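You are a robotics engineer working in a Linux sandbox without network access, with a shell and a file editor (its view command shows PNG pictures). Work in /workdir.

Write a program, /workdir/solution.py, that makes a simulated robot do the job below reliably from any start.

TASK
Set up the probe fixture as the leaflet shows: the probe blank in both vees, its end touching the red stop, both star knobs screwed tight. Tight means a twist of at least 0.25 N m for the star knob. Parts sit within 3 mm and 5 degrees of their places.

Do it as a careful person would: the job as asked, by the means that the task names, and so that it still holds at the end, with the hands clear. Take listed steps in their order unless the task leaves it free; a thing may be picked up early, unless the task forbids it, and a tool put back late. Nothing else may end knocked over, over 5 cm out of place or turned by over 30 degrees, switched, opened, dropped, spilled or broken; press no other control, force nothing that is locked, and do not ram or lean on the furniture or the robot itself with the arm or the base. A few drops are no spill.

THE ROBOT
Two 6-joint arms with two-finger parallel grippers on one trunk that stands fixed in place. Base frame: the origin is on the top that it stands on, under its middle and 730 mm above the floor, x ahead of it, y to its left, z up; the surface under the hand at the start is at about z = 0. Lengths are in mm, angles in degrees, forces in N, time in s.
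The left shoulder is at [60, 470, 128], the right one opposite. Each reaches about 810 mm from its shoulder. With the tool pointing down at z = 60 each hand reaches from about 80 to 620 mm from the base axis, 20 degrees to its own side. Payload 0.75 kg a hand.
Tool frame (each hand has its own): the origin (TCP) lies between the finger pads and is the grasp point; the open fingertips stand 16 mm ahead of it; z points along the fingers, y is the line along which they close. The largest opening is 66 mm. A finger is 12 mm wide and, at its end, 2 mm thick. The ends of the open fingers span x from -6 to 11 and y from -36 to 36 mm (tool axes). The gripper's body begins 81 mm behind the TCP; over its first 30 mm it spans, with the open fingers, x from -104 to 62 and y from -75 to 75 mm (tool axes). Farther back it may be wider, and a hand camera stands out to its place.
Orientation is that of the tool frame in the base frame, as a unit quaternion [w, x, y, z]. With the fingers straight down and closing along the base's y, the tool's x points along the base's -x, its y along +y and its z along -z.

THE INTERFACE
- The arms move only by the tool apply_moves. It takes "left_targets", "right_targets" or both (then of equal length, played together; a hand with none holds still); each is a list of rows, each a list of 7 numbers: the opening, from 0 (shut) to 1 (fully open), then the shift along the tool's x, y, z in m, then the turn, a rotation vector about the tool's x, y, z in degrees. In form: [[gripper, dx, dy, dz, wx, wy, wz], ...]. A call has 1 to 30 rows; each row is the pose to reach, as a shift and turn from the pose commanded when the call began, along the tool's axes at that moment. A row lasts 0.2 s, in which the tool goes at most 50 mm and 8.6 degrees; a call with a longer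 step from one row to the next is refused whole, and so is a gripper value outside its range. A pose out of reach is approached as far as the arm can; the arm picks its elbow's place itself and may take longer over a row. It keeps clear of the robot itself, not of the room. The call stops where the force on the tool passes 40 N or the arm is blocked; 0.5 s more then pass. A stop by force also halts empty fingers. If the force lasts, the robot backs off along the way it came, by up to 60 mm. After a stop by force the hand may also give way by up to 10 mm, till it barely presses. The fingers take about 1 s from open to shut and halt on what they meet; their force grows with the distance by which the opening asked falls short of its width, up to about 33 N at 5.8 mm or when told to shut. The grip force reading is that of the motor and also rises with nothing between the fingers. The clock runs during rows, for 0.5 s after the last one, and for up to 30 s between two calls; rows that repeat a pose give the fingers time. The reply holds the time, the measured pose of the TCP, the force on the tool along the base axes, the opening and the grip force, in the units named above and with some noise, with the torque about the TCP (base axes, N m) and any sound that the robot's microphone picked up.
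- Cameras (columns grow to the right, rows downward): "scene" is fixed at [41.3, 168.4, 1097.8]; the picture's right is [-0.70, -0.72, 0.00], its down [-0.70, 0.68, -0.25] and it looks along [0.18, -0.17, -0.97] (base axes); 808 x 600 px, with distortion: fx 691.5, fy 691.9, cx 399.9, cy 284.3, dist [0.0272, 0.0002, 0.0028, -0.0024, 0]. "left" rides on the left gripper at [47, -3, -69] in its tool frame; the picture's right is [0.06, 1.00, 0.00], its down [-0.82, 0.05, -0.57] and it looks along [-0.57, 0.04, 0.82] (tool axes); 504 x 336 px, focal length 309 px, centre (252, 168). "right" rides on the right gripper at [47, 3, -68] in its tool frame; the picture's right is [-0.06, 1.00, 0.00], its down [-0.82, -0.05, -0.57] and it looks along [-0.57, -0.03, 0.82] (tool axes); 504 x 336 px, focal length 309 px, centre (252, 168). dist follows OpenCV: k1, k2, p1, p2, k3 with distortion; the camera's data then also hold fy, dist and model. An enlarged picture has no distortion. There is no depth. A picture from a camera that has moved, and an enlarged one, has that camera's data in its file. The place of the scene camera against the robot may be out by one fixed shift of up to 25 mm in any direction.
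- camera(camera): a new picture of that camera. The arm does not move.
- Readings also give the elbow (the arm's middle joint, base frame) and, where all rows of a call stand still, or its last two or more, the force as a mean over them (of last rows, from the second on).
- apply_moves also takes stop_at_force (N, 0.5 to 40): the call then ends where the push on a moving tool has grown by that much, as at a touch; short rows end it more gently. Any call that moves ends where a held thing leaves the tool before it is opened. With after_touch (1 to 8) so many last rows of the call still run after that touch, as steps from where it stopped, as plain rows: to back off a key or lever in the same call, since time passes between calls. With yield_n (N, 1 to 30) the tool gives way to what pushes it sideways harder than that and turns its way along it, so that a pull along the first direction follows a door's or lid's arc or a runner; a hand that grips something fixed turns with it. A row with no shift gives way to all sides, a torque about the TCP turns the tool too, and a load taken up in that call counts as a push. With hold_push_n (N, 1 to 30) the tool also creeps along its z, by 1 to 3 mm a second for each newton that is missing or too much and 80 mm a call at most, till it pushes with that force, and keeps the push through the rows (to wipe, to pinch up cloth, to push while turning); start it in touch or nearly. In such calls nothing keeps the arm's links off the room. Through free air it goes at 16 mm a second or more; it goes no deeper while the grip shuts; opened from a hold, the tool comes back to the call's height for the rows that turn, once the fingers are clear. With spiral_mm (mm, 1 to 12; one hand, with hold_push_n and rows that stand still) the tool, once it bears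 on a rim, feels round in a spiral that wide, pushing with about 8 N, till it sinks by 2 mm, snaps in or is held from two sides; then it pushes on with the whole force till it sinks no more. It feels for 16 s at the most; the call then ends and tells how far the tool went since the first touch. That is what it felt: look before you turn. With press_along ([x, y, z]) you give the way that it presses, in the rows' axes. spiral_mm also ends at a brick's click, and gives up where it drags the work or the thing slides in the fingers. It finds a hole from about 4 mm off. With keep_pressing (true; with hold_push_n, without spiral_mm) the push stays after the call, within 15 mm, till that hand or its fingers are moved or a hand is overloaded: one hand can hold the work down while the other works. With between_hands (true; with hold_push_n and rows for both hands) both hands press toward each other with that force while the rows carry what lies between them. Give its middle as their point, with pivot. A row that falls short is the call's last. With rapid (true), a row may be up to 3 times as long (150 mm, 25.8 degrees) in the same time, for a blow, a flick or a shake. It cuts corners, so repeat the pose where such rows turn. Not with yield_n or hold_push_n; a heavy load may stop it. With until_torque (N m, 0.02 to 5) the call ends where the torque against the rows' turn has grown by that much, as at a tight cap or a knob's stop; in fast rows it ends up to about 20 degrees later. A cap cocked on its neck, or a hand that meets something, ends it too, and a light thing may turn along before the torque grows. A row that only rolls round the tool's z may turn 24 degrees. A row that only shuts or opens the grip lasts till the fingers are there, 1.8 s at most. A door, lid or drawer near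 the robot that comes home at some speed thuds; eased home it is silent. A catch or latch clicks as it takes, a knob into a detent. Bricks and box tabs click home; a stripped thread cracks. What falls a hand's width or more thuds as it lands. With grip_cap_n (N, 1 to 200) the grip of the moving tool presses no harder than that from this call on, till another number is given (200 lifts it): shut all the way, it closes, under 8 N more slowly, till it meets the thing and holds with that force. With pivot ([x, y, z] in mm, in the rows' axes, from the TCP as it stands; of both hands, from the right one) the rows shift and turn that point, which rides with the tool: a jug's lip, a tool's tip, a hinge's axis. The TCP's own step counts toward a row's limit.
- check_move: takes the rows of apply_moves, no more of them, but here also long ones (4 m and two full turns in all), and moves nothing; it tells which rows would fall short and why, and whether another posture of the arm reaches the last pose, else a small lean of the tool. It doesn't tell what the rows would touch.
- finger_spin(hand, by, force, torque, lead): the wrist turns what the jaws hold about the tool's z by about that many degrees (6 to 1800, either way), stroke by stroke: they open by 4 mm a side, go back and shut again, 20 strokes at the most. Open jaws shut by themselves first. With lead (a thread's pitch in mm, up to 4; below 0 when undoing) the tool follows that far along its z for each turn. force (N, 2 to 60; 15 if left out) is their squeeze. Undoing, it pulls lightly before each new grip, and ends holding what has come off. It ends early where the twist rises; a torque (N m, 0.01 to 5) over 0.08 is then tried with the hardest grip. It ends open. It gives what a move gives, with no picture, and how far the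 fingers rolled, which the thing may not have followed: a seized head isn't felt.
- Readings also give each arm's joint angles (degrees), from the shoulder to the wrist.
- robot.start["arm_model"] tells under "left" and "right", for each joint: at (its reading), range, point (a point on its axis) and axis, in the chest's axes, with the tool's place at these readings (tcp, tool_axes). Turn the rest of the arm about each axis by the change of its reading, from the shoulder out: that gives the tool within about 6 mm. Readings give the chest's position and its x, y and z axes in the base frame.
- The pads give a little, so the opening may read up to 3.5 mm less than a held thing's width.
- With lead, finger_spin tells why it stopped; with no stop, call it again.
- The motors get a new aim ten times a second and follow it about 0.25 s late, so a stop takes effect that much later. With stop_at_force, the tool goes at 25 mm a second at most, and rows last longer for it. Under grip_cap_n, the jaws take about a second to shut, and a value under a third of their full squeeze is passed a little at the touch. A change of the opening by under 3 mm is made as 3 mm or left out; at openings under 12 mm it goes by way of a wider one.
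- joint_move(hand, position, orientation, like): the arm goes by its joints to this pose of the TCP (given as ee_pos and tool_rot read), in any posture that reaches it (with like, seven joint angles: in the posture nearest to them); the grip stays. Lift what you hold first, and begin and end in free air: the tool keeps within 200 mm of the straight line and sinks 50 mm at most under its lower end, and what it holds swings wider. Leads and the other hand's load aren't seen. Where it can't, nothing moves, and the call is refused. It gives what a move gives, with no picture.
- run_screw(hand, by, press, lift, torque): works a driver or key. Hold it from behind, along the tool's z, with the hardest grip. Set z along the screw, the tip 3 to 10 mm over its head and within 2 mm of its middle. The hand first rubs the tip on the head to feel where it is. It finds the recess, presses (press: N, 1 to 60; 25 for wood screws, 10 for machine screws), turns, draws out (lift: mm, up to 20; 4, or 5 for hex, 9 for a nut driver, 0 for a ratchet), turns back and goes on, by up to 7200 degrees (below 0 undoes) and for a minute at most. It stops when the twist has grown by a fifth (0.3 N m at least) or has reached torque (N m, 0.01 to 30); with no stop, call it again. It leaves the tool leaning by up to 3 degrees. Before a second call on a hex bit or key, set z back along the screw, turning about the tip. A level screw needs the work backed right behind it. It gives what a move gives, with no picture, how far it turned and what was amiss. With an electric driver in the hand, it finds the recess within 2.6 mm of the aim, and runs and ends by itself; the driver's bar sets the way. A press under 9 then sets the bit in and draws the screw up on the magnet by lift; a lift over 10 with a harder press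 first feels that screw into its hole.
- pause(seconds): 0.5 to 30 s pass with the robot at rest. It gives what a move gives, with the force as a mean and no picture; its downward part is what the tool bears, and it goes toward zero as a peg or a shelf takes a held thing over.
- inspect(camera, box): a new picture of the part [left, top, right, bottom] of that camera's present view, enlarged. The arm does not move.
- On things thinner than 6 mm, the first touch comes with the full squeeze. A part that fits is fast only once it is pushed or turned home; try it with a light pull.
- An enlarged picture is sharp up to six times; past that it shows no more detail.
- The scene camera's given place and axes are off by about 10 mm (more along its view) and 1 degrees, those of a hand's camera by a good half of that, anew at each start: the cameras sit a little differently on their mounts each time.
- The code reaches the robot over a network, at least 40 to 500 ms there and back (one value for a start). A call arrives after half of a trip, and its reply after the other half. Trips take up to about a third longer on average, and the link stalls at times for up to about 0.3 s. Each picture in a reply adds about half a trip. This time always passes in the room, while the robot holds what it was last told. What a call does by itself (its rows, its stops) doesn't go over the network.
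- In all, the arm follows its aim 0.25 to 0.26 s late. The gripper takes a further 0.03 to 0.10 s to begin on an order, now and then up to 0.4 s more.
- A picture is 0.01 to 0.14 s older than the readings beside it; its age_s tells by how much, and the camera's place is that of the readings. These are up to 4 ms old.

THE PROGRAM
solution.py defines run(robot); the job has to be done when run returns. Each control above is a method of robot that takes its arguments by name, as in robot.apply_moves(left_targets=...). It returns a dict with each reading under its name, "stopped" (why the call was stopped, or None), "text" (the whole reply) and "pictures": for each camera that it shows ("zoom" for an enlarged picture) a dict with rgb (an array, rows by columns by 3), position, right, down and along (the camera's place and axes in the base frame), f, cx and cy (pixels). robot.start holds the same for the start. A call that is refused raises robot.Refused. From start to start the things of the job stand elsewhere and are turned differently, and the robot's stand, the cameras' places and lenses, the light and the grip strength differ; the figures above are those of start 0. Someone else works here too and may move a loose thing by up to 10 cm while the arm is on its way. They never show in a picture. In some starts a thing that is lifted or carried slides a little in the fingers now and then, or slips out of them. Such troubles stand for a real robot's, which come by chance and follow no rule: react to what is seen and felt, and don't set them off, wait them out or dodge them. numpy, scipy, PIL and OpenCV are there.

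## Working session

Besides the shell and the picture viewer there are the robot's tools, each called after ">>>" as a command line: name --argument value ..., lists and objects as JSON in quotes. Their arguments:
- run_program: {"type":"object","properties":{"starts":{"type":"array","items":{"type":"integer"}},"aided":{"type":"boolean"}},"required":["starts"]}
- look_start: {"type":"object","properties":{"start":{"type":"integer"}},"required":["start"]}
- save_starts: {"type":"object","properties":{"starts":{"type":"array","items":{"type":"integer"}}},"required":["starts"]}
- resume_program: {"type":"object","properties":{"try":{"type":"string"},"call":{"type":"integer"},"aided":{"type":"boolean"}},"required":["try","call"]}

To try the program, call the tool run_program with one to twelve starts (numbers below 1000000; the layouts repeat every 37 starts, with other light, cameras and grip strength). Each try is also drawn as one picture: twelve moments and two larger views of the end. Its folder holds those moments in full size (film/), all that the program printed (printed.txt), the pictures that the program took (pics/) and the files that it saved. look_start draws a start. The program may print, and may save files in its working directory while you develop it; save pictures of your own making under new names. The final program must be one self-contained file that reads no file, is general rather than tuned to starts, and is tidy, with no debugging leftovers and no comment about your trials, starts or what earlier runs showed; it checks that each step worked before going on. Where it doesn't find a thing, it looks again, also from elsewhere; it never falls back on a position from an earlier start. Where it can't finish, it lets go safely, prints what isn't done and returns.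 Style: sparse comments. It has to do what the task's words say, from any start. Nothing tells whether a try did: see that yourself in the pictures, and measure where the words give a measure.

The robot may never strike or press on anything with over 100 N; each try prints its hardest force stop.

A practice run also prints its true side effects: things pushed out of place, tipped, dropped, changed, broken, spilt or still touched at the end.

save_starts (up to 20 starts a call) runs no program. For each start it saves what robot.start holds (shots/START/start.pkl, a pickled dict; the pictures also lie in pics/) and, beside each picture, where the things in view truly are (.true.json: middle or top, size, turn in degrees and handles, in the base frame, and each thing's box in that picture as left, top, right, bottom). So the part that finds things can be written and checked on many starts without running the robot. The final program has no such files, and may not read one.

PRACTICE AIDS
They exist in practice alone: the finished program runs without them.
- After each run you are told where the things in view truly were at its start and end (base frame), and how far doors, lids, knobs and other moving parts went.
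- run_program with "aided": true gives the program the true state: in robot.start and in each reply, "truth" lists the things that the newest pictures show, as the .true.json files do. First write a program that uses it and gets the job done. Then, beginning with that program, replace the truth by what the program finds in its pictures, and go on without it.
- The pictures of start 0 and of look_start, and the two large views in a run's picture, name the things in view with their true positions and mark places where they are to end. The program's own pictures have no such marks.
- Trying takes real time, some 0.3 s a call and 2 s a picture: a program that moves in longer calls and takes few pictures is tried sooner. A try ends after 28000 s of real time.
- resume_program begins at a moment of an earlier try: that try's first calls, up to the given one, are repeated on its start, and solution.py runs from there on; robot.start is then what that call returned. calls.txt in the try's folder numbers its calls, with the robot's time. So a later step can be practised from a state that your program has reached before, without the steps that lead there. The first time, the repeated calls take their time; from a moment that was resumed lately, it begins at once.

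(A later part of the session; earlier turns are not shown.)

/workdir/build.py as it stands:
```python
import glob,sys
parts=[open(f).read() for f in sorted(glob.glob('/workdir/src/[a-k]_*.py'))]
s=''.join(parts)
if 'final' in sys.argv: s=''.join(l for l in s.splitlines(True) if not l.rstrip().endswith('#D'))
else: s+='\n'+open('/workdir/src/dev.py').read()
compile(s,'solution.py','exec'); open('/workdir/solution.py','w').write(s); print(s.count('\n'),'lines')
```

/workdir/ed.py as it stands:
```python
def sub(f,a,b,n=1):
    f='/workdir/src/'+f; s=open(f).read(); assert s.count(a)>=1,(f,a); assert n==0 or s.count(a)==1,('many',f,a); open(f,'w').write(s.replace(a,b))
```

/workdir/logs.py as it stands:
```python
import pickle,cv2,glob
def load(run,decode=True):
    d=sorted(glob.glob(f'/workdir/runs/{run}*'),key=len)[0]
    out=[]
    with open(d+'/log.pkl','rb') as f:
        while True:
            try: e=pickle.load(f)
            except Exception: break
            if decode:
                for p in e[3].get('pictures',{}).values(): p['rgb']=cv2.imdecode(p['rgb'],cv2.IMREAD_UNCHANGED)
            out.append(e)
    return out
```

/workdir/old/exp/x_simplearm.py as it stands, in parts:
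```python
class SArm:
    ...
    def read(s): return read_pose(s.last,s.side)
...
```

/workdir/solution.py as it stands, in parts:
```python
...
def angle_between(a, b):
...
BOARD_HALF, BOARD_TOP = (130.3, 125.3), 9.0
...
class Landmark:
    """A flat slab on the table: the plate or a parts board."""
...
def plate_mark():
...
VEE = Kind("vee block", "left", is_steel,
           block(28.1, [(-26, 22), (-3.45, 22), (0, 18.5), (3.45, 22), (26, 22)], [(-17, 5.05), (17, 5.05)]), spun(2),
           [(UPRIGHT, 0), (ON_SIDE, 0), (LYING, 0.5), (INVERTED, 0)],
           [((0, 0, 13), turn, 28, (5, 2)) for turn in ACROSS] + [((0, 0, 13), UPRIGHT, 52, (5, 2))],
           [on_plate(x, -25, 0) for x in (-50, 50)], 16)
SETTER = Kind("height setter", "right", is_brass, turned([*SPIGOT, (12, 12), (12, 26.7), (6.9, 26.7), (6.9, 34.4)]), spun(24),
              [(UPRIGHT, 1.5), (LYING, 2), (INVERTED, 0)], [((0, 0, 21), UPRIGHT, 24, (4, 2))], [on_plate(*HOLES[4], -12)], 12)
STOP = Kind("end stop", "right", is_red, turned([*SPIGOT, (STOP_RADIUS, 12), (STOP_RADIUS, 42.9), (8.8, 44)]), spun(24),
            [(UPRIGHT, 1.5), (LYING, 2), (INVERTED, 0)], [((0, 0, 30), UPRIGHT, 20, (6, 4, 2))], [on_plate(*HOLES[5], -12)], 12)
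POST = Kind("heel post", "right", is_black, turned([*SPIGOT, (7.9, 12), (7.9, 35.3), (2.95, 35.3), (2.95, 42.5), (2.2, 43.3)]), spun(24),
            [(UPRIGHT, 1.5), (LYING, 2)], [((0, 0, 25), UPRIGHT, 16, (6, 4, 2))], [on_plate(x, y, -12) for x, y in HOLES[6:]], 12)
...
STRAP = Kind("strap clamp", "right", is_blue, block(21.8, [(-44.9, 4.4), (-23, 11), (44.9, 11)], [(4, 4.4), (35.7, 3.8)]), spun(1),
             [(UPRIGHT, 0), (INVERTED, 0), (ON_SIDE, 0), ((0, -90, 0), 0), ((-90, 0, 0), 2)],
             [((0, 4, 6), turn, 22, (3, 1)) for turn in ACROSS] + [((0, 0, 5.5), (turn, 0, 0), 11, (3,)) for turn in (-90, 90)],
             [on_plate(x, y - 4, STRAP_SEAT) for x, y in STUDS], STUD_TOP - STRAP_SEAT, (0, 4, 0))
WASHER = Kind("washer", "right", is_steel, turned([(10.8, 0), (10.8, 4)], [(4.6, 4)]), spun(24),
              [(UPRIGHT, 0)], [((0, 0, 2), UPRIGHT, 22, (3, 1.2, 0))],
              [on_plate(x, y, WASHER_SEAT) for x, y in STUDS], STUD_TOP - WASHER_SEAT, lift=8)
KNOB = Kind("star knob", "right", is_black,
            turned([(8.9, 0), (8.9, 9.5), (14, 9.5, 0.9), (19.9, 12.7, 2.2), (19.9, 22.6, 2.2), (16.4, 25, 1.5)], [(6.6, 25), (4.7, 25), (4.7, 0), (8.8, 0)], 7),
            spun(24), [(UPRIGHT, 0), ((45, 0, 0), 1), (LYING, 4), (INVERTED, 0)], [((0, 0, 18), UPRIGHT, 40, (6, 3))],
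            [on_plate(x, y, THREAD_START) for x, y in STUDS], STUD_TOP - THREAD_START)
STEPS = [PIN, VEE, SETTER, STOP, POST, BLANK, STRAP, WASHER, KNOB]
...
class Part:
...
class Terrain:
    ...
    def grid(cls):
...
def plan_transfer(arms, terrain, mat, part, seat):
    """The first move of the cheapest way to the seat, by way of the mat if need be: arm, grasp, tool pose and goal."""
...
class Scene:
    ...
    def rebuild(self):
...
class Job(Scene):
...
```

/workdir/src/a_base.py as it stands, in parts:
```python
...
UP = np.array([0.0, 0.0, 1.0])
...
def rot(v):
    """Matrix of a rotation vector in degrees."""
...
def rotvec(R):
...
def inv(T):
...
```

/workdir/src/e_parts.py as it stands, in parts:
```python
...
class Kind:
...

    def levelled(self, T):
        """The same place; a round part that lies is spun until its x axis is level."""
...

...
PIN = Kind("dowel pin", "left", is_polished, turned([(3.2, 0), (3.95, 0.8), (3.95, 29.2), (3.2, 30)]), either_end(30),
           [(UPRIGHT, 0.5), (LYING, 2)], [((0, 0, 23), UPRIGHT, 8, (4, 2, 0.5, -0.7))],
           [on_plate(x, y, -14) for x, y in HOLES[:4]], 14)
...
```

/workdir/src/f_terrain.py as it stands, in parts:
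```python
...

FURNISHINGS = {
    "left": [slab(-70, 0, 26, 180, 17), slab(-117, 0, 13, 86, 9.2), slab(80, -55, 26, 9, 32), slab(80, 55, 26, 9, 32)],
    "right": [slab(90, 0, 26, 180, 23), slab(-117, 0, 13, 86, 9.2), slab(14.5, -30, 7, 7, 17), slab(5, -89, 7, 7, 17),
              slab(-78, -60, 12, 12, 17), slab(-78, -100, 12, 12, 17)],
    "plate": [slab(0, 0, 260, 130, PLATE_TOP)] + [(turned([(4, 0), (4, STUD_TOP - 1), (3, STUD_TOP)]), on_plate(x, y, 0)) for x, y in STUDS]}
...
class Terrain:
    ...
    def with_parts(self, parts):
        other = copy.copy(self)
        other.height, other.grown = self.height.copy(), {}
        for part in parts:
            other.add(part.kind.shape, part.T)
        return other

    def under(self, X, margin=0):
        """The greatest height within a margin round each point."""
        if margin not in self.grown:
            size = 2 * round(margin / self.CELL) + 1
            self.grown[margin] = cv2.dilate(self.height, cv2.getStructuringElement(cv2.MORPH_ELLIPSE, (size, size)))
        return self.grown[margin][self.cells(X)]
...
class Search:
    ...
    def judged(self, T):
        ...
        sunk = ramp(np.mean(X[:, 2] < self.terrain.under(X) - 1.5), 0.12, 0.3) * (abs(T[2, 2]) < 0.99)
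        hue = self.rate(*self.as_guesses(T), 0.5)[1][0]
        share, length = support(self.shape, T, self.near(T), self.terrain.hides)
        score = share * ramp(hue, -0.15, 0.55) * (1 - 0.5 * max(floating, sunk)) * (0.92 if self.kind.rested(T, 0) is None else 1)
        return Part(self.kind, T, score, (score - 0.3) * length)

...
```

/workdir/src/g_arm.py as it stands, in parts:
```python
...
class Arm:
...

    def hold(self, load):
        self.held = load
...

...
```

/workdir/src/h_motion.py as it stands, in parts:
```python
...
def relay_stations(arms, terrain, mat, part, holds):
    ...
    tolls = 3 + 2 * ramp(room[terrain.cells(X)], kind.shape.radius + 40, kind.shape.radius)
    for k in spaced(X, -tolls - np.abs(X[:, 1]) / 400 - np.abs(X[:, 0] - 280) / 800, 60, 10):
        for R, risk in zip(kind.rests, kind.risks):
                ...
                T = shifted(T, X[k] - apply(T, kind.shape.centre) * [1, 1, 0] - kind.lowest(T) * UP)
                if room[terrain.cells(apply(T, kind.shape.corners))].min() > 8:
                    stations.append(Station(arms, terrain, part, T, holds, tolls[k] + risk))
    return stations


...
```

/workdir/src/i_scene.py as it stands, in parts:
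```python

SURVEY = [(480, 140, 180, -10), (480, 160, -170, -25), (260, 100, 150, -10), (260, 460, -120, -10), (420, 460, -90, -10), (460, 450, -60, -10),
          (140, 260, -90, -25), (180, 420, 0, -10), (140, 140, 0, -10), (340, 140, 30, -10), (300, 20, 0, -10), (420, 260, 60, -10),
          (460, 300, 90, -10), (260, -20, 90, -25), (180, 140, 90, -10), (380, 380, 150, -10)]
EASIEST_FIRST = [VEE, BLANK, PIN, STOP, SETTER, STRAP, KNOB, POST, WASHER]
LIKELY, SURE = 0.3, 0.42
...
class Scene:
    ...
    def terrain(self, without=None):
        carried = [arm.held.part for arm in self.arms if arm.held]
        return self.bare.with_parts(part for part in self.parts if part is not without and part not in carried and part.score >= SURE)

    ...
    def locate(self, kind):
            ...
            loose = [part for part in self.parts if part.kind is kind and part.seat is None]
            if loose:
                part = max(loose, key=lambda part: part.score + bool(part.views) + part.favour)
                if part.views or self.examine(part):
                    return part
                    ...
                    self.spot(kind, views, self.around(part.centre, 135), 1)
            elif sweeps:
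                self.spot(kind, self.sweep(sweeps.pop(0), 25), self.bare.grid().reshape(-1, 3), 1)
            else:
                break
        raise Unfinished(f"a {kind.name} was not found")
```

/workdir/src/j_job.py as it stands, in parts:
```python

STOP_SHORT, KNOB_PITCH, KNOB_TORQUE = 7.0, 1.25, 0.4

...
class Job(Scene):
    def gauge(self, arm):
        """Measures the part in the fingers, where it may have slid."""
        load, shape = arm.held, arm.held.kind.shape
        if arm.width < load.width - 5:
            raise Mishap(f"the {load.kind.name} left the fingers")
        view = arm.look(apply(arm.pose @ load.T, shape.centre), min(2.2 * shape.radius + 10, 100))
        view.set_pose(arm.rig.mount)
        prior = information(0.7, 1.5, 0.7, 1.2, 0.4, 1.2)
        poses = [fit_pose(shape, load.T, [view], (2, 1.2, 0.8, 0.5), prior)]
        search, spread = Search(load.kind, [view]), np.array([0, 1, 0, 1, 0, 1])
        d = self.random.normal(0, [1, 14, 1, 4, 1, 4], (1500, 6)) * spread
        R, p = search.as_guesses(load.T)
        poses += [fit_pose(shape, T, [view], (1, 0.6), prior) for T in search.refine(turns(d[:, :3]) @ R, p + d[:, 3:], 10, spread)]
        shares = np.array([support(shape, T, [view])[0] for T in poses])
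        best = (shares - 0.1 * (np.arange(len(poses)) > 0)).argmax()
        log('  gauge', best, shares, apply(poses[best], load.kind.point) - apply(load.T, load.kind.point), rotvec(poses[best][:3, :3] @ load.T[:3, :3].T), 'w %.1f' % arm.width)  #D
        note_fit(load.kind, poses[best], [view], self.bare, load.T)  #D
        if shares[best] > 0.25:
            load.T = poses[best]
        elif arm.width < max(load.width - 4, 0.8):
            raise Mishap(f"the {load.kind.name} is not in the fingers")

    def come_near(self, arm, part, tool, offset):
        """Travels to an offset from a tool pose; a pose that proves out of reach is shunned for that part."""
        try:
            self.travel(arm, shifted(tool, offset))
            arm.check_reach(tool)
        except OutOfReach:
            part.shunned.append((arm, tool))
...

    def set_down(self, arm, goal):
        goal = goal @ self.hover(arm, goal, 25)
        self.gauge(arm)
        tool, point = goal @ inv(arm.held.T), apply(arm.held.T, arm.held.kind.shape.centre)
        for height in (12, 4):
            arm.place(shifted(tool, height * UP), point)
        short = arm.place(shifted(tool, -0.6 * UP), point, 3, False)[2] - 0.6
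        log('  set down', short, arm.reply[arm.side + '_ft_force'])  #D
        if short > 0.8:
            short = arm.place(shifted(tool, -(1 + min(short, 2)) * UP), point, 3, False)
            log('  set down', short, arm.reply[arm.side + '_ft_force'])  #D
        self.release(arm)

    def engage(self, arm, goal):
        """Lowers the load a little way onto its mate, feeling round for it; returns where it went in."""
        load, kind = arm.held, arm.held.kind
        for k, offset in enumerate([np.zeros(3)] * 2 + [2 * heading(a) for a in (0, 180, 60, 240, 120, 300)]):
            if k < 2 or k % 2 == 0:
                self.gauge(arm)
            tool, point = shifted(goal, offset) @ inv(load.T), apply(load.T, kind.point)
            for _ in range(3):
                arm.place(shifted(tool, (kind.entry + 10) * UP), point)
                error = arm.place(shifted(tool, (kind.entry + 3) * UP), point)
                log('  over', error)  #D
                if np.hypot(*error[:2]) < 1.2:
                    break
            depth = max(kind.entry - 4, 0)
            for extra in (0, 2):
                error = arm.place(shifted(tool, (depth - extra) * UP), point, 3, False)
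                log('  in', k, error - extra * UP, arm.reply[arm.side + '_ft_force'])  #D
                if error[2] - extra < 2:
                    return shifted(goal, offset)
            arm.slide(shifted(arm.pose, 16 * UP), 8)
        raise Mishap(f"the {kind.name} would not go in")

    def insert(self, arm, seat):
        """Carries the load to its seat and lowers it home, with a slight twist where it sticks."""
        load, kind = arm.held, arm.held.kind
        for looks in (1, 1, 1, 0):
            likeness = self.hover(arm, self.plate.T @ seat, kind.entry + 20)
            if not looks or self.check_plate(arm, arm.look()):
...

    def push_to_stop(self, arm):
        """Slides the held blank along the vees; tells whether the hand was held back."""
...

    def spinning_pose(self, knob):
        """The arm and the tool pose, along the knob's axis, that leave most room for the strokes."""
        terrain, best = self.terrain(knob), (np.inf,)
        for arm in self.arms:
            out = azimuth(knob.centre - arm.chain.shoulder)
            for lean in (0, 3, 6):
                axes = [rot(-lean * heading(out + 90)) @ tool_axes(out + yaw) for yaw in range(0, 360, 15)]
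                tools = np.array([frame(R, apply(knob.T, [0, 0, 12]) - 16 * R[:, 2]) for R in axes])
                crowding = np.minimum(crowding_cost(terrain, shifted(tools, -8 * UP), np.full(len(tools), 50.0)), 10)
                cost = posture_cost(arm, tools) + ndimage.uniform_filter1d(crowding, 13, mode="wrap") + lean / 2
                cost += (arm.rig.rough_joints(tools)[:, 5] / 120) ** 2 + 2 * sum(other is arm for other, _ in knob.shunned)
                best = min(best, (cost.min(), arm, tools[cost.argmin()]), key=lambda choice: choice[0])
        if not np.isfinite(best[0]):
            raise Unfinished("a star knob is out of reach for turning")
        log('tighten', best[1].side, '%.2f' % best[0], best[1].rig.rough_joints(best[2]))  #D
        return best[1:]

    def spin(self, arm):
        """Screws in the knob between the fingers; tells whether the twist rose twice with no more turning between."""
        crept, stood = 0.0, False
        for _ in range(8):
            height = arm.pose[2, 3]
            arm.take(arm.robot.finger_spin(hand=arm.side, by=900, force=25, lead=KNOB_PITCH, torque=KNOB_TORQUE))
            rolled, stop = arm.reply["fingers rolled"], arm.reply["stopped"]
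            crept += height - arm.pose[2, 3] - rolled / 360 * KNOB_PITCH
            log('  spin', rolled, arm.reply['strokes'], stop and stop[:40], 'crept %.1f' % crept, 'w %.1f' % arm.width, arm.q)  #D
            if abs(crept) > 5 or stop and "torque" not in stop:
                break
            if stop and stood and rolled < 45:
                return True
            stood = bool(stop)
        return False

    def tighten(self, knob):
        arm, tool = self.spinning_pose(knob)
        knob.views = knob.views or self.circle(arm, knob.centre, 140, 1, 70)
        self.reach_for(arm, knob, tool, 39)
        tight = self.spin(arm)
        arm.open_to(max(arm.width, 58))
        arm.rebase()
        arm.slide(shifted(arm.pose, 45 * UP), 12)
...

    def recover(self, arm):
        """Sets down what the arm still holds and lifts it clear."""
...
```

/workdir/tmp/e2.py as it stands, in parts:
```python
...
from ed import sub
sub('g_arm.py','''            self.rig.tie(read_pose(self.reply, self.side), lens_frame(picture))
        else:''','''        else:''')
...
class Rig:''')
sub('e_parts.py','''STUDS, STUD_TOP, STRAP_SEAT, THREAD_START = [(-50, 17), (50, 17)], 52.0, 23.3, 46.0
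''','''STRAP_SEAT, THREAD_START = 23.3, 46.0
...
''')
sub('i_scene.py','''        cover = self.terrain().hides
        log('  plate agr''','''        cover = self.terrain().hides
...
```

View /workdir/tmp/m.png

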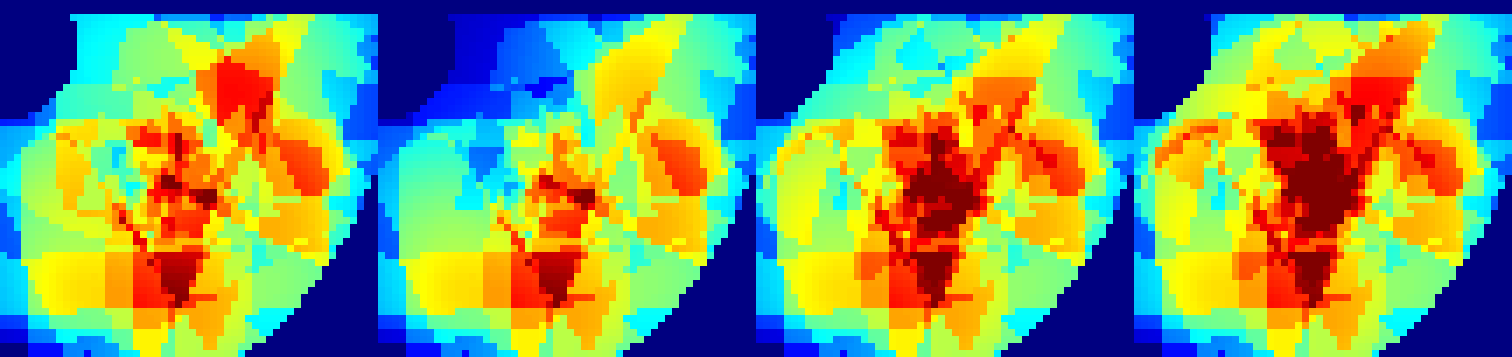

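```bash
cd /workdir && export OMP_NUM_THREADS=1 && python - <<'E'
from ed import sub
import re
sub('i_scene.py','''SURVEY = [(480, 140, 180, -10), (480, 160, -170, -25), (260, 100, 150, -10), (260, 460, -120, -10), (420, 460, -90, -10), (460, 450, -60, -10),
          (140, 260, -90, -25), (180, 420, 0, -10), (140, 140, 0, -10), (340, 140, 30, -10), (300, 20, 0, -10), (420, 260, 60, -10),
          (460, 300, 90, -10), (260, -20, 90, -25), (180, 140, 90, -10), (380, 380, 150, -10)]
''','''SURVEY = [(480, 140, 180, -10), (480, 160, -170, -25), (260, 100, 150, -10), (320, 450, -135, -5), (420, 460, -90, -10), (460, 450, -60, -10),
          (240, 440, -30, -25), (220, 360, -30, -25), (140, 260, -90, -25), (140, 140, 0, -10), (340, 140, 30, -10), (300, 20, 0, -10),
          (420, 260, 60, -10), (460, 300, 90, -10), (260, -20, 90, -25), (180, 140, 90, -10), (380, 380, 150, -10)]
''')
sub('i_scene.py','''            if loose:
                part = max(loose, key=lambda part: part.score + bool(part.views) + part.favour)
                if part.views''','''            part = max(loose, key=lambda part: part.score + bool(part.views) + part.favour, default=None)
            if part and (part.favour > -1 or not sweeps):
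                if part.views''')
sub('i_scene.py','''            elif sweeps:
                self.spot(''','''            elif sweeps:
                for part in loose:
                    part.favour = 0.0
                self.spot(''')
sub('f_terrain.py','''FURNISHINGS = {
    "left": [slab(-70, 0, 26, 180, 17), slab(-117, 0, 13, 86, 9.2), slab(80, -55, 26, 9, 32), slab(80, 55, 26, 9, 32)],
    "right": [slab(90, 0, 26, 180, 23), slab(-117, 0, 13, 86, 9.2), slab(14.5, -30, 7, 7, 17), slab(5, -89, 7, 7, 17),
''','''LABEL_TOP = BOARD_TOP + 0.2
FURNISHINGS = {
    "left": [slab(-70, 0, 26, 180, 17), slab(-117, 0, 13, 86, LABEL_TOP), slab(80, -55, 26, 9, 32), slab(80, 55, 26, 9, 32)],
    "right": [slab(90, 0, 26, 180, 23), slab(-117, 0, 13, 86, LABEL_TOP), slab(14.5, -30, 7, 7, 17), slab(5, -89, 7, 7, 17),
''')
sub('f_terrain.py','''        other.height, other.grown = self.height.copy(), {}
        for part in parts:
            other.add(part.kind.shape, part.T)
        return other
''','''        other.height, other.grown = self.height.copy(), {}
        flat = [part for part in parts if part.seat is not None and not part.kind.round]
        for part in flat:
            other.add(part.kind.shape, part.T)
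        other.floor = np.where(other.height > self.height, other.height, self.floor)
        for part in parts:
            if part not in flat:
                other.add(part.kind.shape, part.T)
        return other
''')
sub('i_scene.py','''self.bare.with_parts(part for part in self.parts if part is not without and part not in carried and part.score >= SURE)''',
 '''self.bare.with_parts([part for part in self.parts if part is not without and part not in carried and part.score >= SURE])''')
sub('f_terrain.py','''        hue = self.rate(*self.as_guesses(T), 0.5)[1][0]
''','''        printed = np.mean(np.abs(self.terrain.under(X, 2) - LABEL_TOP) < 0.1) > 0.7 and abs(T[2, 2]) < 0.5 and self.kind is PIN
        hue = self.rate(*self.as_guesses(T), 0.5)[1][0]
''')
sub('f_terrain.py','(1 - 0.5 * max(floating, sunk))','(1 - 0.5 * max(floating, sunk, 0.8 * printed))')
sub('h_motion.py','''                if room[terrain.cells(apply(T, kind.shape.corners))].min() > 8:
                    stations.append(Station(arms, terrain, part, T, holds, tolls[k] + risk))
''','''                if room[terrain.cells(apply(T, kind.shape.corners))].min() > 8:
                    stations.append(Station(arms, terrain, part, T, holds, tolls[k] + risk + 5 * kind.rolls(T) * hemmed[k]))
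''')
sub('h_motion.py','''    for k in spaced(X, -tolls''','''    hemmed = ramp(np.minimum(np.linalg.norm(X, axis=1), np.linalg.norm(np.abs(X) - np.abs(arms[0].chain.shoulder), axis=1) - 40), 260, 170)
    for k in spaced(X, -tolls''')
sub('e_parts.py','''    def levelled(self, T):''','''    def rolls(self, T):
        return self.round and abs(T[2, 2]) < 0.9

    def levelled(self, T):''')
sub('e_parts.py','(4, 2, 0.5, -0.7)','(4, 2, 0.5, -0.7, -2.2)')
sub('g_arm.py','''    def hold(self, load):''','''    def roll(self, by, pace=24.0, **limits):
        """Rolls the wrist alone; tells why that was stopped, if it was. A stop calls for a rebase."""
        angles = np.linspace(0, by, int(abs(by) / pace) + 2)[1:]
        self.take(self.robot.apply_moves(**{self.side + "_targets": [[self.grip, 0, 0, 0, 0, 0, a] for a in wrap(angles).tolist()]}, **limits))
        self.aim = self.aim + [0, 0, 0, 0, 0, by]
        return self.reply["stopped"]

    def hold(self, load):''')
s=open('src/j_job.py').read()
def between(a,b,new):
    global s
    i=s.index(a); j=s.index(b,i); s=s[:i]+new+s[j:]
s=s.replace('STOP_SHORT, KNOB_PITCH, KNOB_TORQUE = 7.0, 1.25, 0.4','''STOP_SHORT = 7.0
KNOB_PITCH, KNOB_TORQUE, KNOB_OPENING = 1.25, 0.4, 52.0
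PINCH = FINGERTIP - 4 * UP''')
between('    def gauge(','    def come_near','''    def gauge(self, arm):
        """Measures the part in the fingers, where it may have slid or turned."""
        load, shape, pose, terrain = arm.held, arm.held.kind.shape, arm.pose, self.terrain()

        def cover(eye, X):
            return terrain.hides(apply(pose, eye), apply(pose, X))

        if arm.width < load.width - 5:
            raise Mishap(f"the {load.kind.name} left the fingers")
        view = arm.look(apply(pose @ load.T, shape.centre), min(2.2 * shape.radius + 10, 100))
        view.set_pose(arm.rig.mount)
        search, slides = Search(load.kind, [view]), np.array([(x, 0, z) for x in range(-6, 7) for z in range(-8, 9, 2)])
        poses = [fit_pose(shape, load.T, [view], (2, 1.2, 0.8, 0.5), information(0.7, 1.5, 0.7, 1.2, 0.4, 1.2), cover)]
        for angle in range(-28, 29, 4):
            trials = shifted([nudged(load.T, np.r_[0, angle, 0, 0, 0, 0], PINCH)] * len(slides), slides)
            merit = search.merit(*search.as_guesses(trials), 1.2) - 0.01 * np.linalg.norm(slides, axis=1)
            poses.append(fit_pose(shape, trials[merit.argmax()], [view], (1.5, 1, 0.6), information(0.7, 3, 0.7, 2, 0.4, 2), cover))
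        shares, moves = np.array([support(shape, T, [view], cover)[0] for T in poses]), poses @ inv(load.T)
        doubts = [0.008 * np.linalg.norm(rotvec(D[:3, :3])) + 0.03 * np.linalg.norm(apply(D, PINCH) - PINCH) for D in moves]
        best = (shares - doubts - 0.04 * (np.arange(len(poses)) > 0)).argmax()
        log('  gauge', best, shares[[0, best, shares.argmax()]], apply(poses[best], load.kind.point) - apply(load.T, load.kind.point), rotvec(poses[best][:3, :3] @ load.T[:3, :3].T), 'w %.1f' % arm.width)  #D
        note_fit(load.kind, poses[best], [view], terrain, load.T)  #D
        if shares[best] > 0.25:
            load.T = poses[best]
        elif arm.width < max(load.width - 4, 0.8):
            raise Mishap(f"the {load.kind.name} is not in the fingers")

''')
between('    def set_down(','    def push_to_stop','''    def set_down(self, arm, goal):
        """Puts the load on the mat; one that may roll is let go without being pressed down."""
        goal, kind = goal @ self.hover(arm, goal, 25), arm.held.kind
        self.gauge(arm)
        tool, point = shifted(goal, (1 if kind.rolls(goal) else -0.4) * UP) @ inv(arm.held.T), apply(arm.held.T, kind.shape.centre)
        for height in (12, 4):
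            arm.place(shifted(tool, height * UP), point)
        short = arm.place(tool, point, 3, False)[2]
        log('  set down', short, arm.reply[arm.side + '_ft_force'])  #D
        if short > 1.5:
            arm.place(shifted(tool, -min(short - 0.7, 2.5) * UP), point, 3, False)
            log('  set down', apply(arm.pose, point) - apply(tool, point), arm.reply[arm.side + '_ft_force'])  #D
        self.release(arm)

    def line_up(self, arm, seat):
        """Hovers over a seat with the load and the plate freshly measured; returns the load's pose when home."""
        load = arm.held
        likeness, before = self.hover(arm, self.plate.T @ seat, load.kind.entry + 20), load.T
        self.gauge(arm)
        if not self.check_plate(arm, arm.look()) or np.linalg.norm(rotvec(load.T[:3, :3] @ before[:3, :3].T)) > 4:
            likeness = self.hover(arm, self.plate.T @ seat, load.kind.entry + 20)
            self.gauge(arm)
        return self.plate.T @ seat @ likeness

    def engage(self, arm, goal):
        """Lowers the load a little way onto its mate; tells whether it went in."""
        load, kind = arm.held, arm.held.kind
        tool, point = goal @ inv(load.T), apply(load.T, kind.point)
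        for _ in range(3):
            arm.place(shifted(tool, (kind.entry + 10) * UP), point)
            error = arm.place(shifted(tool, (kind.entry + 3) * UP), point)
            log('  over', error)  #D
            if np.hypot(*error[:2]) < 1:
                break
        for extra in (0, 2):
            error = arm.place(shifted(tool, (max(kind.entry - 4, 0) - extra) * UP), point, 3, False)
            log('  in', error - extra * UP, arm.reply[arm.side + '_ft_force'])  #D
            if error[2] - extra < 2:
                return np.hypot(*error[:2]) < 2.5
        return False

    def lower(self, arm, goal):
        """Lowers the engaged load home, with a slight twist where it sticks; tells whether it is in far enough to let go."""
        load, kind = arm.held, arm.held.kind
        point = apply(load.T, kind.point)
        for turn in (0, 2.5, -2.5, 5, -5):
            tool = nudged(goal, np.r_[turn * UP, 0, 0, 0], apply(goal, kind.point)) @ inv(load.T)
            for height in (10, 5, -1):
                if apply(arm.pose, point)[2] - apply(tool, point)[2] > height + 2.5 or height < 0:
                    error = arm.place(shifted(tool, height * UP), point, 5, False)
                    log('  down', turn, height, error, arm.reply[arm.side + '_ft_force'])  #D
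                    if error[2] > 2.8:
                        break
            if error[2] <= 2.8:
                break
            arm.place(shifted(arm.pose, 3 * UP), point, 3, False)
        self.gauge(arm)
        return (apply(arm.pose @ load.T, kind.point) - apply(goal, kind.point))[2] < max(kind.entry - 6, 3.5)

    def insert(self, arm, seat):
        """Carries the load to its seat and leaves it there; after some misses it is tried a little to the sides."""
        for offset in [np.zeros(3)] * 3 + [1.3 * heading(a) for a in (0, 120, 240)]:
            goal = shifted(self.line_up(arm, seat), offset)
            if self.engage(arm, goal) and self.lower(arm, goal):
                if arm.held.kind is BLANK:
                    self.push_to_stop(arm)
                return self.release(arm)
            log('  missed')  #D
            arm.slide(shifted(arm.pose, (arm.held.kind.entry + 8) * UP), 8, False)
        raise Mishap(f"the {arm.held.kind.name} would not go in")

''')
between('    def spinning_pose(','    def recover(','''    def spinning_pose(self, knob):
        """The arm that suits best, its pose round the knob at the start of a stroke, and that stroke's length."""
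        terrain, rolls, choices = self.terrain(knob), np.arange(-150, 151, 15), []
        middle = apply(self.plate.T @ knob.seat, (KNOB_SEAT - THREAD_START + 11) * UP)
        for arm in self.arms:
            for lean in (0, 2, 4, 6):
                R = tool_axes(azimuth(middle - arm.chain.shoulder), lean)
                tools = np.array([frame(R @ rot(roll * UP), middle - FINGERTIP[2] * R[:, 2]) for roll in rolls])
                costs = posture_cost(arm, tools) + crowding_cost(terrain, tools, np.full(len(rolls), KNOB_OPENING))
                costs += lean + 2 * sum(other is arm for other, _ in knob.shunned)
                for free, in ndimage.find_objects(ndimage.label(np.isfinite(costs))[0]):
                    if np.ptp(rolls[free]) >= 60:
                        choices.append((costs[free].mean() + 900 / np.ptp(rolls[free]), arm, tools[free][0], np.ptp(rolls[free])))
        if not choices:
            raise Unfinished("a star knob is out of reach for turning")
        return min(choices, key=lambda choice: choice[0])[1:]

    def screw(self, arm, tool, stroke):
        """Turns the knob stroke by stroke, slowly once it resists; tells whether it stood against the full twist."""
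        left, firm = 1.3 * 360 * (THREAD_START - KNOB_SEAT) / KNOB_PITCH, False
        while left > 0:
            error = arm.place(tool, FINGERTIP[2] * UP, free=False)
            start = arm.q[5]
            arm.open_to(0)
            log('  stroke', error, 'w %.1f' % arm.width, arm.reply[arm.side + '_ft_torque'], arm.reply[arm.side + '_ft_force'])  #D
            if error[2] > 6 or not 34 < arm.width < 43:
                raise Mishap("the fingers did not close round the star knob")
            stop = arm.roll(60, 2.5, until_torque=KNOB_TORQUE) if firm else arm.roll(stroke, 12, until_torque=KNOB_TORQUE / 2)
            turned = arm.q[5] - start
            log('    turned %.0f' % turned, firm, stop, arm.reply[arm.side + '_ft_torque'], arm.reply[arm.side + '_ft_force'], apply(arm.pose, FINGERTIP[2] * UP) - apply(tool, FINGERTIP[2] * UP))  #D
            arm.open_to(KNOB_OPENING)
            if stop:
                arm.rebase()
            if arm.roll(start - arm.q[5]):
                arm.rebase()
                raise Mishap("the hand met something beside the star knob")
            if stop and firm:
                return True
            left, firm = left - max(turned, 60), bool(stop)
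        return False

    def tighten(self, knob):
        arm, tool, stroke = self.spinning_pose(knob)
        log('tighten', arm.side, stroke, arm.rig.rough_joints(tool))  #D
        arm.grip, above = KNOB_OPENING / FULL_WIDTH, raised(arm, tool, apply(tool, FINGERTIP)[2] + 42)
        self.come_near(arm, knob, tool, (above - tool)[:3, 3])
        if not self.check_plate(arm, arm.look()):
            return False
        arm.slide(shifted(tool, 6 * UP), 8, False)
        tight = self.screw(arm, tool, stroke)
        arm.slide(above, 12)
        return self.measure_seated(arm, knob, shifted(knob.seat, (KNOB_SEAT - THREAD_START) * UP)) < 1.5 and tight

''')
open('src/j_job.py','w').write(s)
E
python build.py && python lint.py | grep -v "unused local"; cat t1.py | head -40; cat t_knob2.py | head -30
```

```text
2148 lines
never read: ['__getattr__', 'call', 'cover', 'marks', 'shifts']
import pickle
exec(open('/workdir/solution.py').read())
np.set_printoptions(suppress=True,linewidth=220,precision=2)
class Fake:
    n=0
    def __init__(s,st): s.start=pickle.load(open(f'/workdir/shots/{st}/start.pkl','rb')); s.T={h:read_pose(s.start,h) for h in('left','right')}
    def apply_moves(s,**kw):
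        r=dict(s.start); r['stopped']=None; s.n+=1
        for h in s.T:
            if h+'_targets' in kw:
                rows=kw[h+'_targets']; P=[np.eye(4)]+[frame(rot(x[4:]),np.array(x[1:4])*1000) for x in rows]
                for a,b in zip(P,P[1:]): D=inv(a)@b; assert np.linalg.norm(D[:3,3])<50 and np.linalg.norm(rotvec(D[:3,:3]))<8.6
                s.T[h]=s.T[h]@P[-1]; s.rows=len(rows)
            x,y,z,w=Rotation.from_matrix(s.T[h][:3,:3]).as_quat(); r[h+'_tool_rot']=[w,x,y,z]; r[h+'_ee_pos']=s.T[h][:3,3]
        return r
import os; os.chdir('tmp')
R=Fake(26); J=Job(R); J.cal.marks['plate'].place=np.array([334,36,159.]); J.cal.marks['left'].place=np.array([365,315,0.]); J.cal.marks['right'].place=np.array([365,-305,0.])
t0=time.time(); t=J.terrain(); print('terrain',time.time()-t0)
for h,a in J.arms.items():
    J.park(a); sg=np.sign(a.chain.shoulder[1])
    for x,y,yaw,lean in SURVEY:
        T=frame(tool_axes(yaw*sg,lean),[x,y*sg,200]); c=posture_cost(a,T)
        if np.isfinite(c): J.travel(a,T,t)
        print(h,x,y,c,R.rows,a.error(T))
    t0=time.time()
    for T in viewpoints(a,t,np.array([334,36,20.]),190,3)+viewpoints(a,t,np.array([300,380*sg,20.]),160,2): J.travel(a,T,t); print(T[:3,3],T[:3,:3]@SIGHT_LINE,a.q,R.rows)
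    print(time.time()-t0)
for k in STEPS:
    t0=time.time(); goal=J.cal.marks['plate'].T@k.seats[0]
    c=tool_costs(J.arms[k.side],t,(goal@k.likenesses)[None]@k.grasps[:,None],k.widths+8,k.entry+20); print(k.name,c.min(),np.isfinite(c).sum(),time.time()-t0)
exec(open('/workdir/fits.py').read().split("if __name__")[0])
R=records('012_start7'); data=[]
for r in R:
    if r['n'] in(714,746,754,762,796,897):
        k,views,t=opened(r)
        s=Search(k,views,t); X=t.grid(); c=apply(r['T'],k.shape.centre)
        T0=s.find(X[np.linalg.norm((X-c)[...,:2],axis=-1)<16],4000,[r['T']])[0].T
        T=max((fit_pose(k.shape,T0@L,views,(3,2,2,1.5,1,1,.6),information(9,9,9,5,5,5),t.hides) for L in spun(42)[:6]),key=lambda T:support(k.shape,T,views,t.hides)[0])
        data.append([T,views,t])
def make(p):
    rh,z1,r1,h1,R_,z2,h,z3,r4,h4,top=p
    return turned([(rh,0),(rh,z1),(r1,z1,h1),(R_,z2,h),(R_,z3,h),(r4,top,h4)],[(6.6,top),(4.7,top),(4.7,0),(rh-.1,0)],7)
def score(p,refit=False):
    sh=make(p); tot=[]
    for d in data:
        if refit: d[0]=fit_pose(sh,d[0],d[1],(1,.7,.6),information(9,9,9,5,5,5),d[2].hides)
        tot.append(support(sh,d[0],d[1],d[2].hides)[0])
    return np.array(tot)
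p=np.array([8.9,10.9,14.9,1.1,19.9,16,2.2,22.3,14.9,1.1,25])
for step in (1.5,1,.6,.6,.3,.3):
    s=score(p,True); best=s.mean(); print(p,s)
    for j in range(len(p)):
        for sg in (1,-1):
            while True:
                q=p.copy(); q[j]+=sg*step*(.4 if j in(0,3,4,6,9,10) else 1)
                if not (q[1]<q[5]<q[7]<q[10]) or q[3]<0 or q[9]<0: break
                v=score(q).mean()
                if v>best+1e-3: best,p=v,q
                else: break
print(p,score(p,True)); print([(round(angle_between(d[0][:3,2],UP),1),round(apply(d[0],[0,0,12.5])[2],1)) for d in data])
```

```bash
cd /workdir && export OMP_NUM_THREADS=1 && python - <<'E'
from ed import sub
sub('j_job.py','''            arm.slide(shifted(arm.pose, (arm.held.kind.entry + 8) * UP), 8, False)
''','''            arm.slide(shifted(arm.pose, (goal - arm.pose @ arm.held.T)[2, 3] * UP + (arm.held.kind.entry + 12) * UP), 8, False)
''')
E
python build.py; grep -l truth37 *.py old/an/*.py tmp/*.py; cat tmp/q5.py 2>/dev/null | head -50; python - <<'E'
import pickle
t=pickle.load(open('/workdir/tmp/truth37.pkl','rb')); print(type(t), len(t)); x=t[34]; print(x if len(str(x))<3000 else str(x)[:1500])
E
```

```text
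2148 lines
det2.py
old/an/an29.py
tmp/q2.py
import sys
sys.path.insert(0,'/workdir')
from fits import *
for run in sys.argv[1:]:
    L=[e for e in load(run,False) if not e[1].startswith('note')]
    st=L[0][3]; last=st; D={'left':[],'right':[]}
    for n,name,kw,r in L[1:]:
        if name in('camera','inspect'):
            s=kw['camera']; D[s].append((read_pose(last,s),lens_frame(list(r['pictures'].values())[0]),last[s+'_joint angles']))
        elif 'left_ee_pos' in r: last=r
    for s,d in D.items():
        for m in (16,1000):
            A=np.concatenate([np.hstack([T[:3,:3],-np.eye(3)]) for T,C,_ in d[:m]]); b=np.concatenate([C[:3,3]-T[:3,3] for T,C,_ in d[:m]])
            x=np.linalg.lstsq(A,b,rcond=None)[0]; res=(b-A@x).reshape(-1,3)
            if m==16: x16=x
        W=np.array([rotvec(T[:3,:3].T@C[:3,:3]@(d[0][0][:3,:3].T@d[0][1][:3,:3]).T) for T,C,_ in d])
        c=Chain(st['arm_model'][s],np.array(st['chest position']))
        sg=np.array([-1,1,1,-1,1,-1]) if s=='left' else np.ones(6)
        dq=np.array([c.inverse(T)-np.array(j)[[0,1,3,4,5,6]]*sg for T,C,j in d])
        print(run[4:],s[0],'m',x[:3],'a',x[3:],'16:',x16[3:]-x[3:],'res',res.std(0),'rot',W.std(0),'dq',dq.mean(0),dq.std(0),st['chest position'])
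<class 'dict'> 37
[{'name': 'tooling plate', 'centre': [329.0, -4.0, 37.0], 'size': [260.0, 130.0, 74.0], 'yaw': 177.0, 'tilt': 0, 'foot_top_z': [0.0, 74.0], 'box': [172, 0, 339, 186]}, {'name': 'dowel pin', 'centre': [316.0, 412.0, 24.0], 'size': [8.0, 8.0, 30.0], 'yaw': -50.0, 'tilt': 0, 'foot_top_z': [9.0, 39.0]}, {'name': 'dowel pin', 'centre': [264.0, 445.0, 24.0], 'size': [8.0, 8.0, 30.0], 'yaw': -136.0, 'tilt': 0, 'foot_top_z': [9.0, 39.0]}, {'name': 'dowel pin', 'centre': [297.0, 250.0, 24.0], 'size': [8.0, 8.0, 30.0], 'yaw': 154.0, 'tilt': 0, 'foot_top_z': [9.0, 39.0]}, {'name': 'dowel pin', 'centre': [295.0, 290.0, 24.0], 'size': [8.0, 8.0, 30.0], 'yaw': -90.0, 'tilt': 0, 'foot_top_z': [9.0, 39.0]}, {'name': 'dowelled vee block', 'centre': [389.0, 458.0, 20.0], 'size': [28.0, 52.0, 22.0], 'yaw': -102.0, 'tilt': 0, 'foot_top_z': [9.0, 31.0]}, {'name': 'heel post', 'centre': [475.0, -125.0, 22.0], 'size': [16.0, 16.0, 43.0], 'yaw': -166.0, 'tilt': 0, 'foot_top_z': [0.0, 43.0], 'box': [123, 168, 139, 196]}, {'name': 'strap clamp', 'centre': [332.0, -163.0, 15.0], 'size': [22.0, 90.0, 11.0], 'yaw': -91.0, 'tilt': 0, 'foot_top_z': [9.0, 20.0], 'box': [41, 0, 92, 100]}, {'name': 'thick washer', 'centre': [280.0, -312.0, 19.0], 'size': [22.0, 22.0, 4.0], 'yaw': -91.0, 'tilt': 0, 'foot_top_z': [17.0, 21.0]}, {'name': 'dowelled vee block', 'centre': [350.0, 236.0, 19.0], 'size': [28.0, 52.0, 22.0], 'yaw': -7.0, 'tilt': 18, 'foot_top_z': [0.0, 38.0], 'box': [452, 86, 504, 135]}, {'name': 'heel post', 'centre': [348.0, -375.0, 31.0], 'size': [16.0, 16.0, 43.0], 'yaw': 152.0, 'tilt': 0, 'foot_top_z': [9.0, 52.0]}, {'name': 'strap clamp', 'centre': [224.0, -233.0, 11.0], 'size': [22.0, 90.0, 11.0], 'yaw': -1.0, 'tilt': 38, 'foot_top_z': [0.0, 22.0]}, {'name': 'thick washer',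 'centre': [280.0, -352.0, 19.0], 'size': [22.0, 22.0, 4.0], 'yaw': -91.0, 'tilt': 0, 'foot_top_z': [17.0, 21.0]}, {'name': 'end stop', 'centre': [427.0, -201.0, 31.0], 'size': [20.0, 20.0, 44.0], 'yaw': 135.0, 'tilt': 0, 'foot_top_z': [9.0, 53.0]}, {'name': 'height setter', 'centre': [569.0, -371.0, 12.0], 'size': [24.0, 24.0, 34.0], 'yaw': 100.0, 'tilt': 90, 'foot_top_z': [-2.0, 26.0]}, {'name': 'probe blank', 'centre': [445.0, 365.0, 31.0], 'size': [199.0, 4.0, 4.0], 'yaw': -90.0, 'tilt': 0, 'foot_top_z': [29.0, 33.0]}]
```

```bash
cd /workdir && export OMP_NUM_THREADS=1 && cat > t_plan.py <<'E'
import pickle,sys,os
exec(open('/workdir/solution.py').read())
from logs import load
truth=pickle.load(open('/workdir/tmp/truth37.pkl','rb'))
st=load('015_start32',False)[0][3]
class Fake: start=st
NAMES={'dowel pin':PIN,'dowelled vee block':VEE,'heel post':POST,'strap clamp':STRAP,'thick washer':WASHER,'end stop':STOP,'height setter':SETTER,'probe blank':BLANK,'star knob':KNOB}
def scene(s):
    job=Job(Fake); tr=truth[s]
    one=lambda n:[t for t in tr if t['name']==n]
    p=one('tooling plate')[0]; job.plate=plate_mark(); job.plate.place=np.array([*p['centre'][:2],p['yaw']])
    w=max(one('thick washer'),key=lambda t:t['centre'][1]); b=one('probe blank')[0]
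    for side,xy in (('left',np.array(b['centre'][:2])-[80,0]),('right',np.array(w['centre'][:2])+[78,60])):
        m=Landmark(side,BOARD_HALF,BOARD_TOP,is_wood); m.place=np.r_[xy,0]; job.boards.append(m)
    job.leaflets=[frame(rot([0,0,-90]),[xy[0]+165,xy[1]+290,0])]; job.rebuild()
    job.mat=((job.bare.height==0)&(job.bare.grid()[...,0]>-40)).astype(np.float32)
    for t in tr:
        k=NAMES.get(t['name'])
        if k is None: continue
        R=rot([0,0,t['yaw']])@(rot([0,90,0]) if k is BLANK else rot([t['tilt'],0,0]))
        job.parts.append(Part(k,frame(R,t['centre']-R@k.shape.centre),.7))
    return job
if __name__=='__main__':
  said=[]
  def log(*a): said.append(a)
  for s in map(int,sys.argv[1:]):
    job=scene(s); out=[]
    for kind in STEPS:
        for seat in kind.seats:
            loose=[p for p in job.parts if p.kind is kind and p.seat is None]
            goal=job.plate.T@seat
            if loose:
                part=loose[0]
                try:
                    arm,g,tool,target=plan_transfer(job.arms,job.terrain(part),job.mat,part,goal)
                    c=float(said[-1][3].split()[1])
                    if c>3: out.append('%s %s %.1f %s%s'%(kind.name.split()[-1],arm.side[0],c,said[-1][4][6:],' relay' if target is not goal else ''))
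                except Mishap: out.append(kind.name+' NO WAY')
            else: part=Part(kind,goal,.7); job.parts.append(part)
            part.T,part.seat=goal,seat
            if kind is KNOB:
                arm,tool,stroke=job.spinning_pose(part); lean=angle_between(tool[:3,2],-UP)
                if stroke<300 or lean>1: out.append('spin %s %d lean %.0f'%(arm.side[0],stroke,lean))
    print(s,'; '.join(out),flush=True)
E
(python t_plan.py $(seq 0 18) > tmp/p1.txt 2>&1 &) ; python t_plan.py $(seq 19 36) > tmp/p2.txt 2>&1; sleep 20; cat tmp/p1.txt tmp/p2.txt
```

```text
0 pin l 12.3 0 0 relay; stop r 9.7 0 0 relay
1 setter r 4.5 0 0 relay; post r 7.3 45 45; clamp r 3.1 0 0 relay; washer r 4.5 0 0 relay; knob r 17.2 40 50 relay
2 setter r 4.0 40 40; stop r 12.4 24 30 relay; clamp r 3.1 0 0 relay; washer r 5.0 10 10 relay
3 pin l 9.3 42 50; stop l 9.5 42 50
4 stop l 20.1 50 40 relay
5 post r 10.5 0 0 relay; clamp r 4.6 40 40; washer r 3.5 30 30; washer r 5.0 40 40
6 
7 
8 post r 3.4 30 30; post r 3.6 40 40; washer r 3.5 30 30; washer r 3.5 30 30
9 post r 13.4 13 40 relay
10 setter r 4.8 45 45; stop r 10.7 0 0 relay
11 stop r 6.0 40 50; post r 10.8 0 0 relay
12 post r 10.8 2 15 relay; post r 5.5 40 40; clamp r 3.8 40 40; washer r 4.9 40 40
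13 stop r 3.5 40 40; post l 3.8 40 40; clamp r 3.3 0 0 relay; washer r 5.5 40 40
14 stop r 17.4 0 0 relay; post r 11.8 0 0 relay; clamp r 3.6 30 30
15 pin l 7.1 45 45
16 pin l 3.4 30 30; pin l 3.4 30 30; setter r 15.9 50 40 relay; post r 5.1 40 50; post r 5.5 40 50
19 setter r 11.9 15 15 relay
20 pin l 12.0 0 0 relay; knob r 3.1 29 20
21 setter r 10.6 15 0 relay
22 pin l 12.7 42 50 relay; pin l 3.3 30 30; block l 3.4 10 10 relay; stop r 11.9 9 15 relay; post r 12.4 20 0 relay
23 
24 post r 10.3 0 0 relay
25 
26 pin l 4.0 30 30
27 pin l 5.5 45 45
28 pin l 3.8 30 30; knob r 13.6 30 30 relay
29 washer r 3.4 30 30
30 stop r 3.5 40 40; heel post NO WAY; clamp r 3.9 40 40; washer r 3.5 30 30; washer r 5.0 40 40
31 end stop NO WAY
32 pin l 9.7 40 40; height setter NO WAY
33 stop r 5.3 40 50; post l 6.6 42 50
34 setter r 11.1 15 15 relay
35 blank l 4.0 0 30
36 post r 3.7 40 40; washer r 3.5 30 30
```

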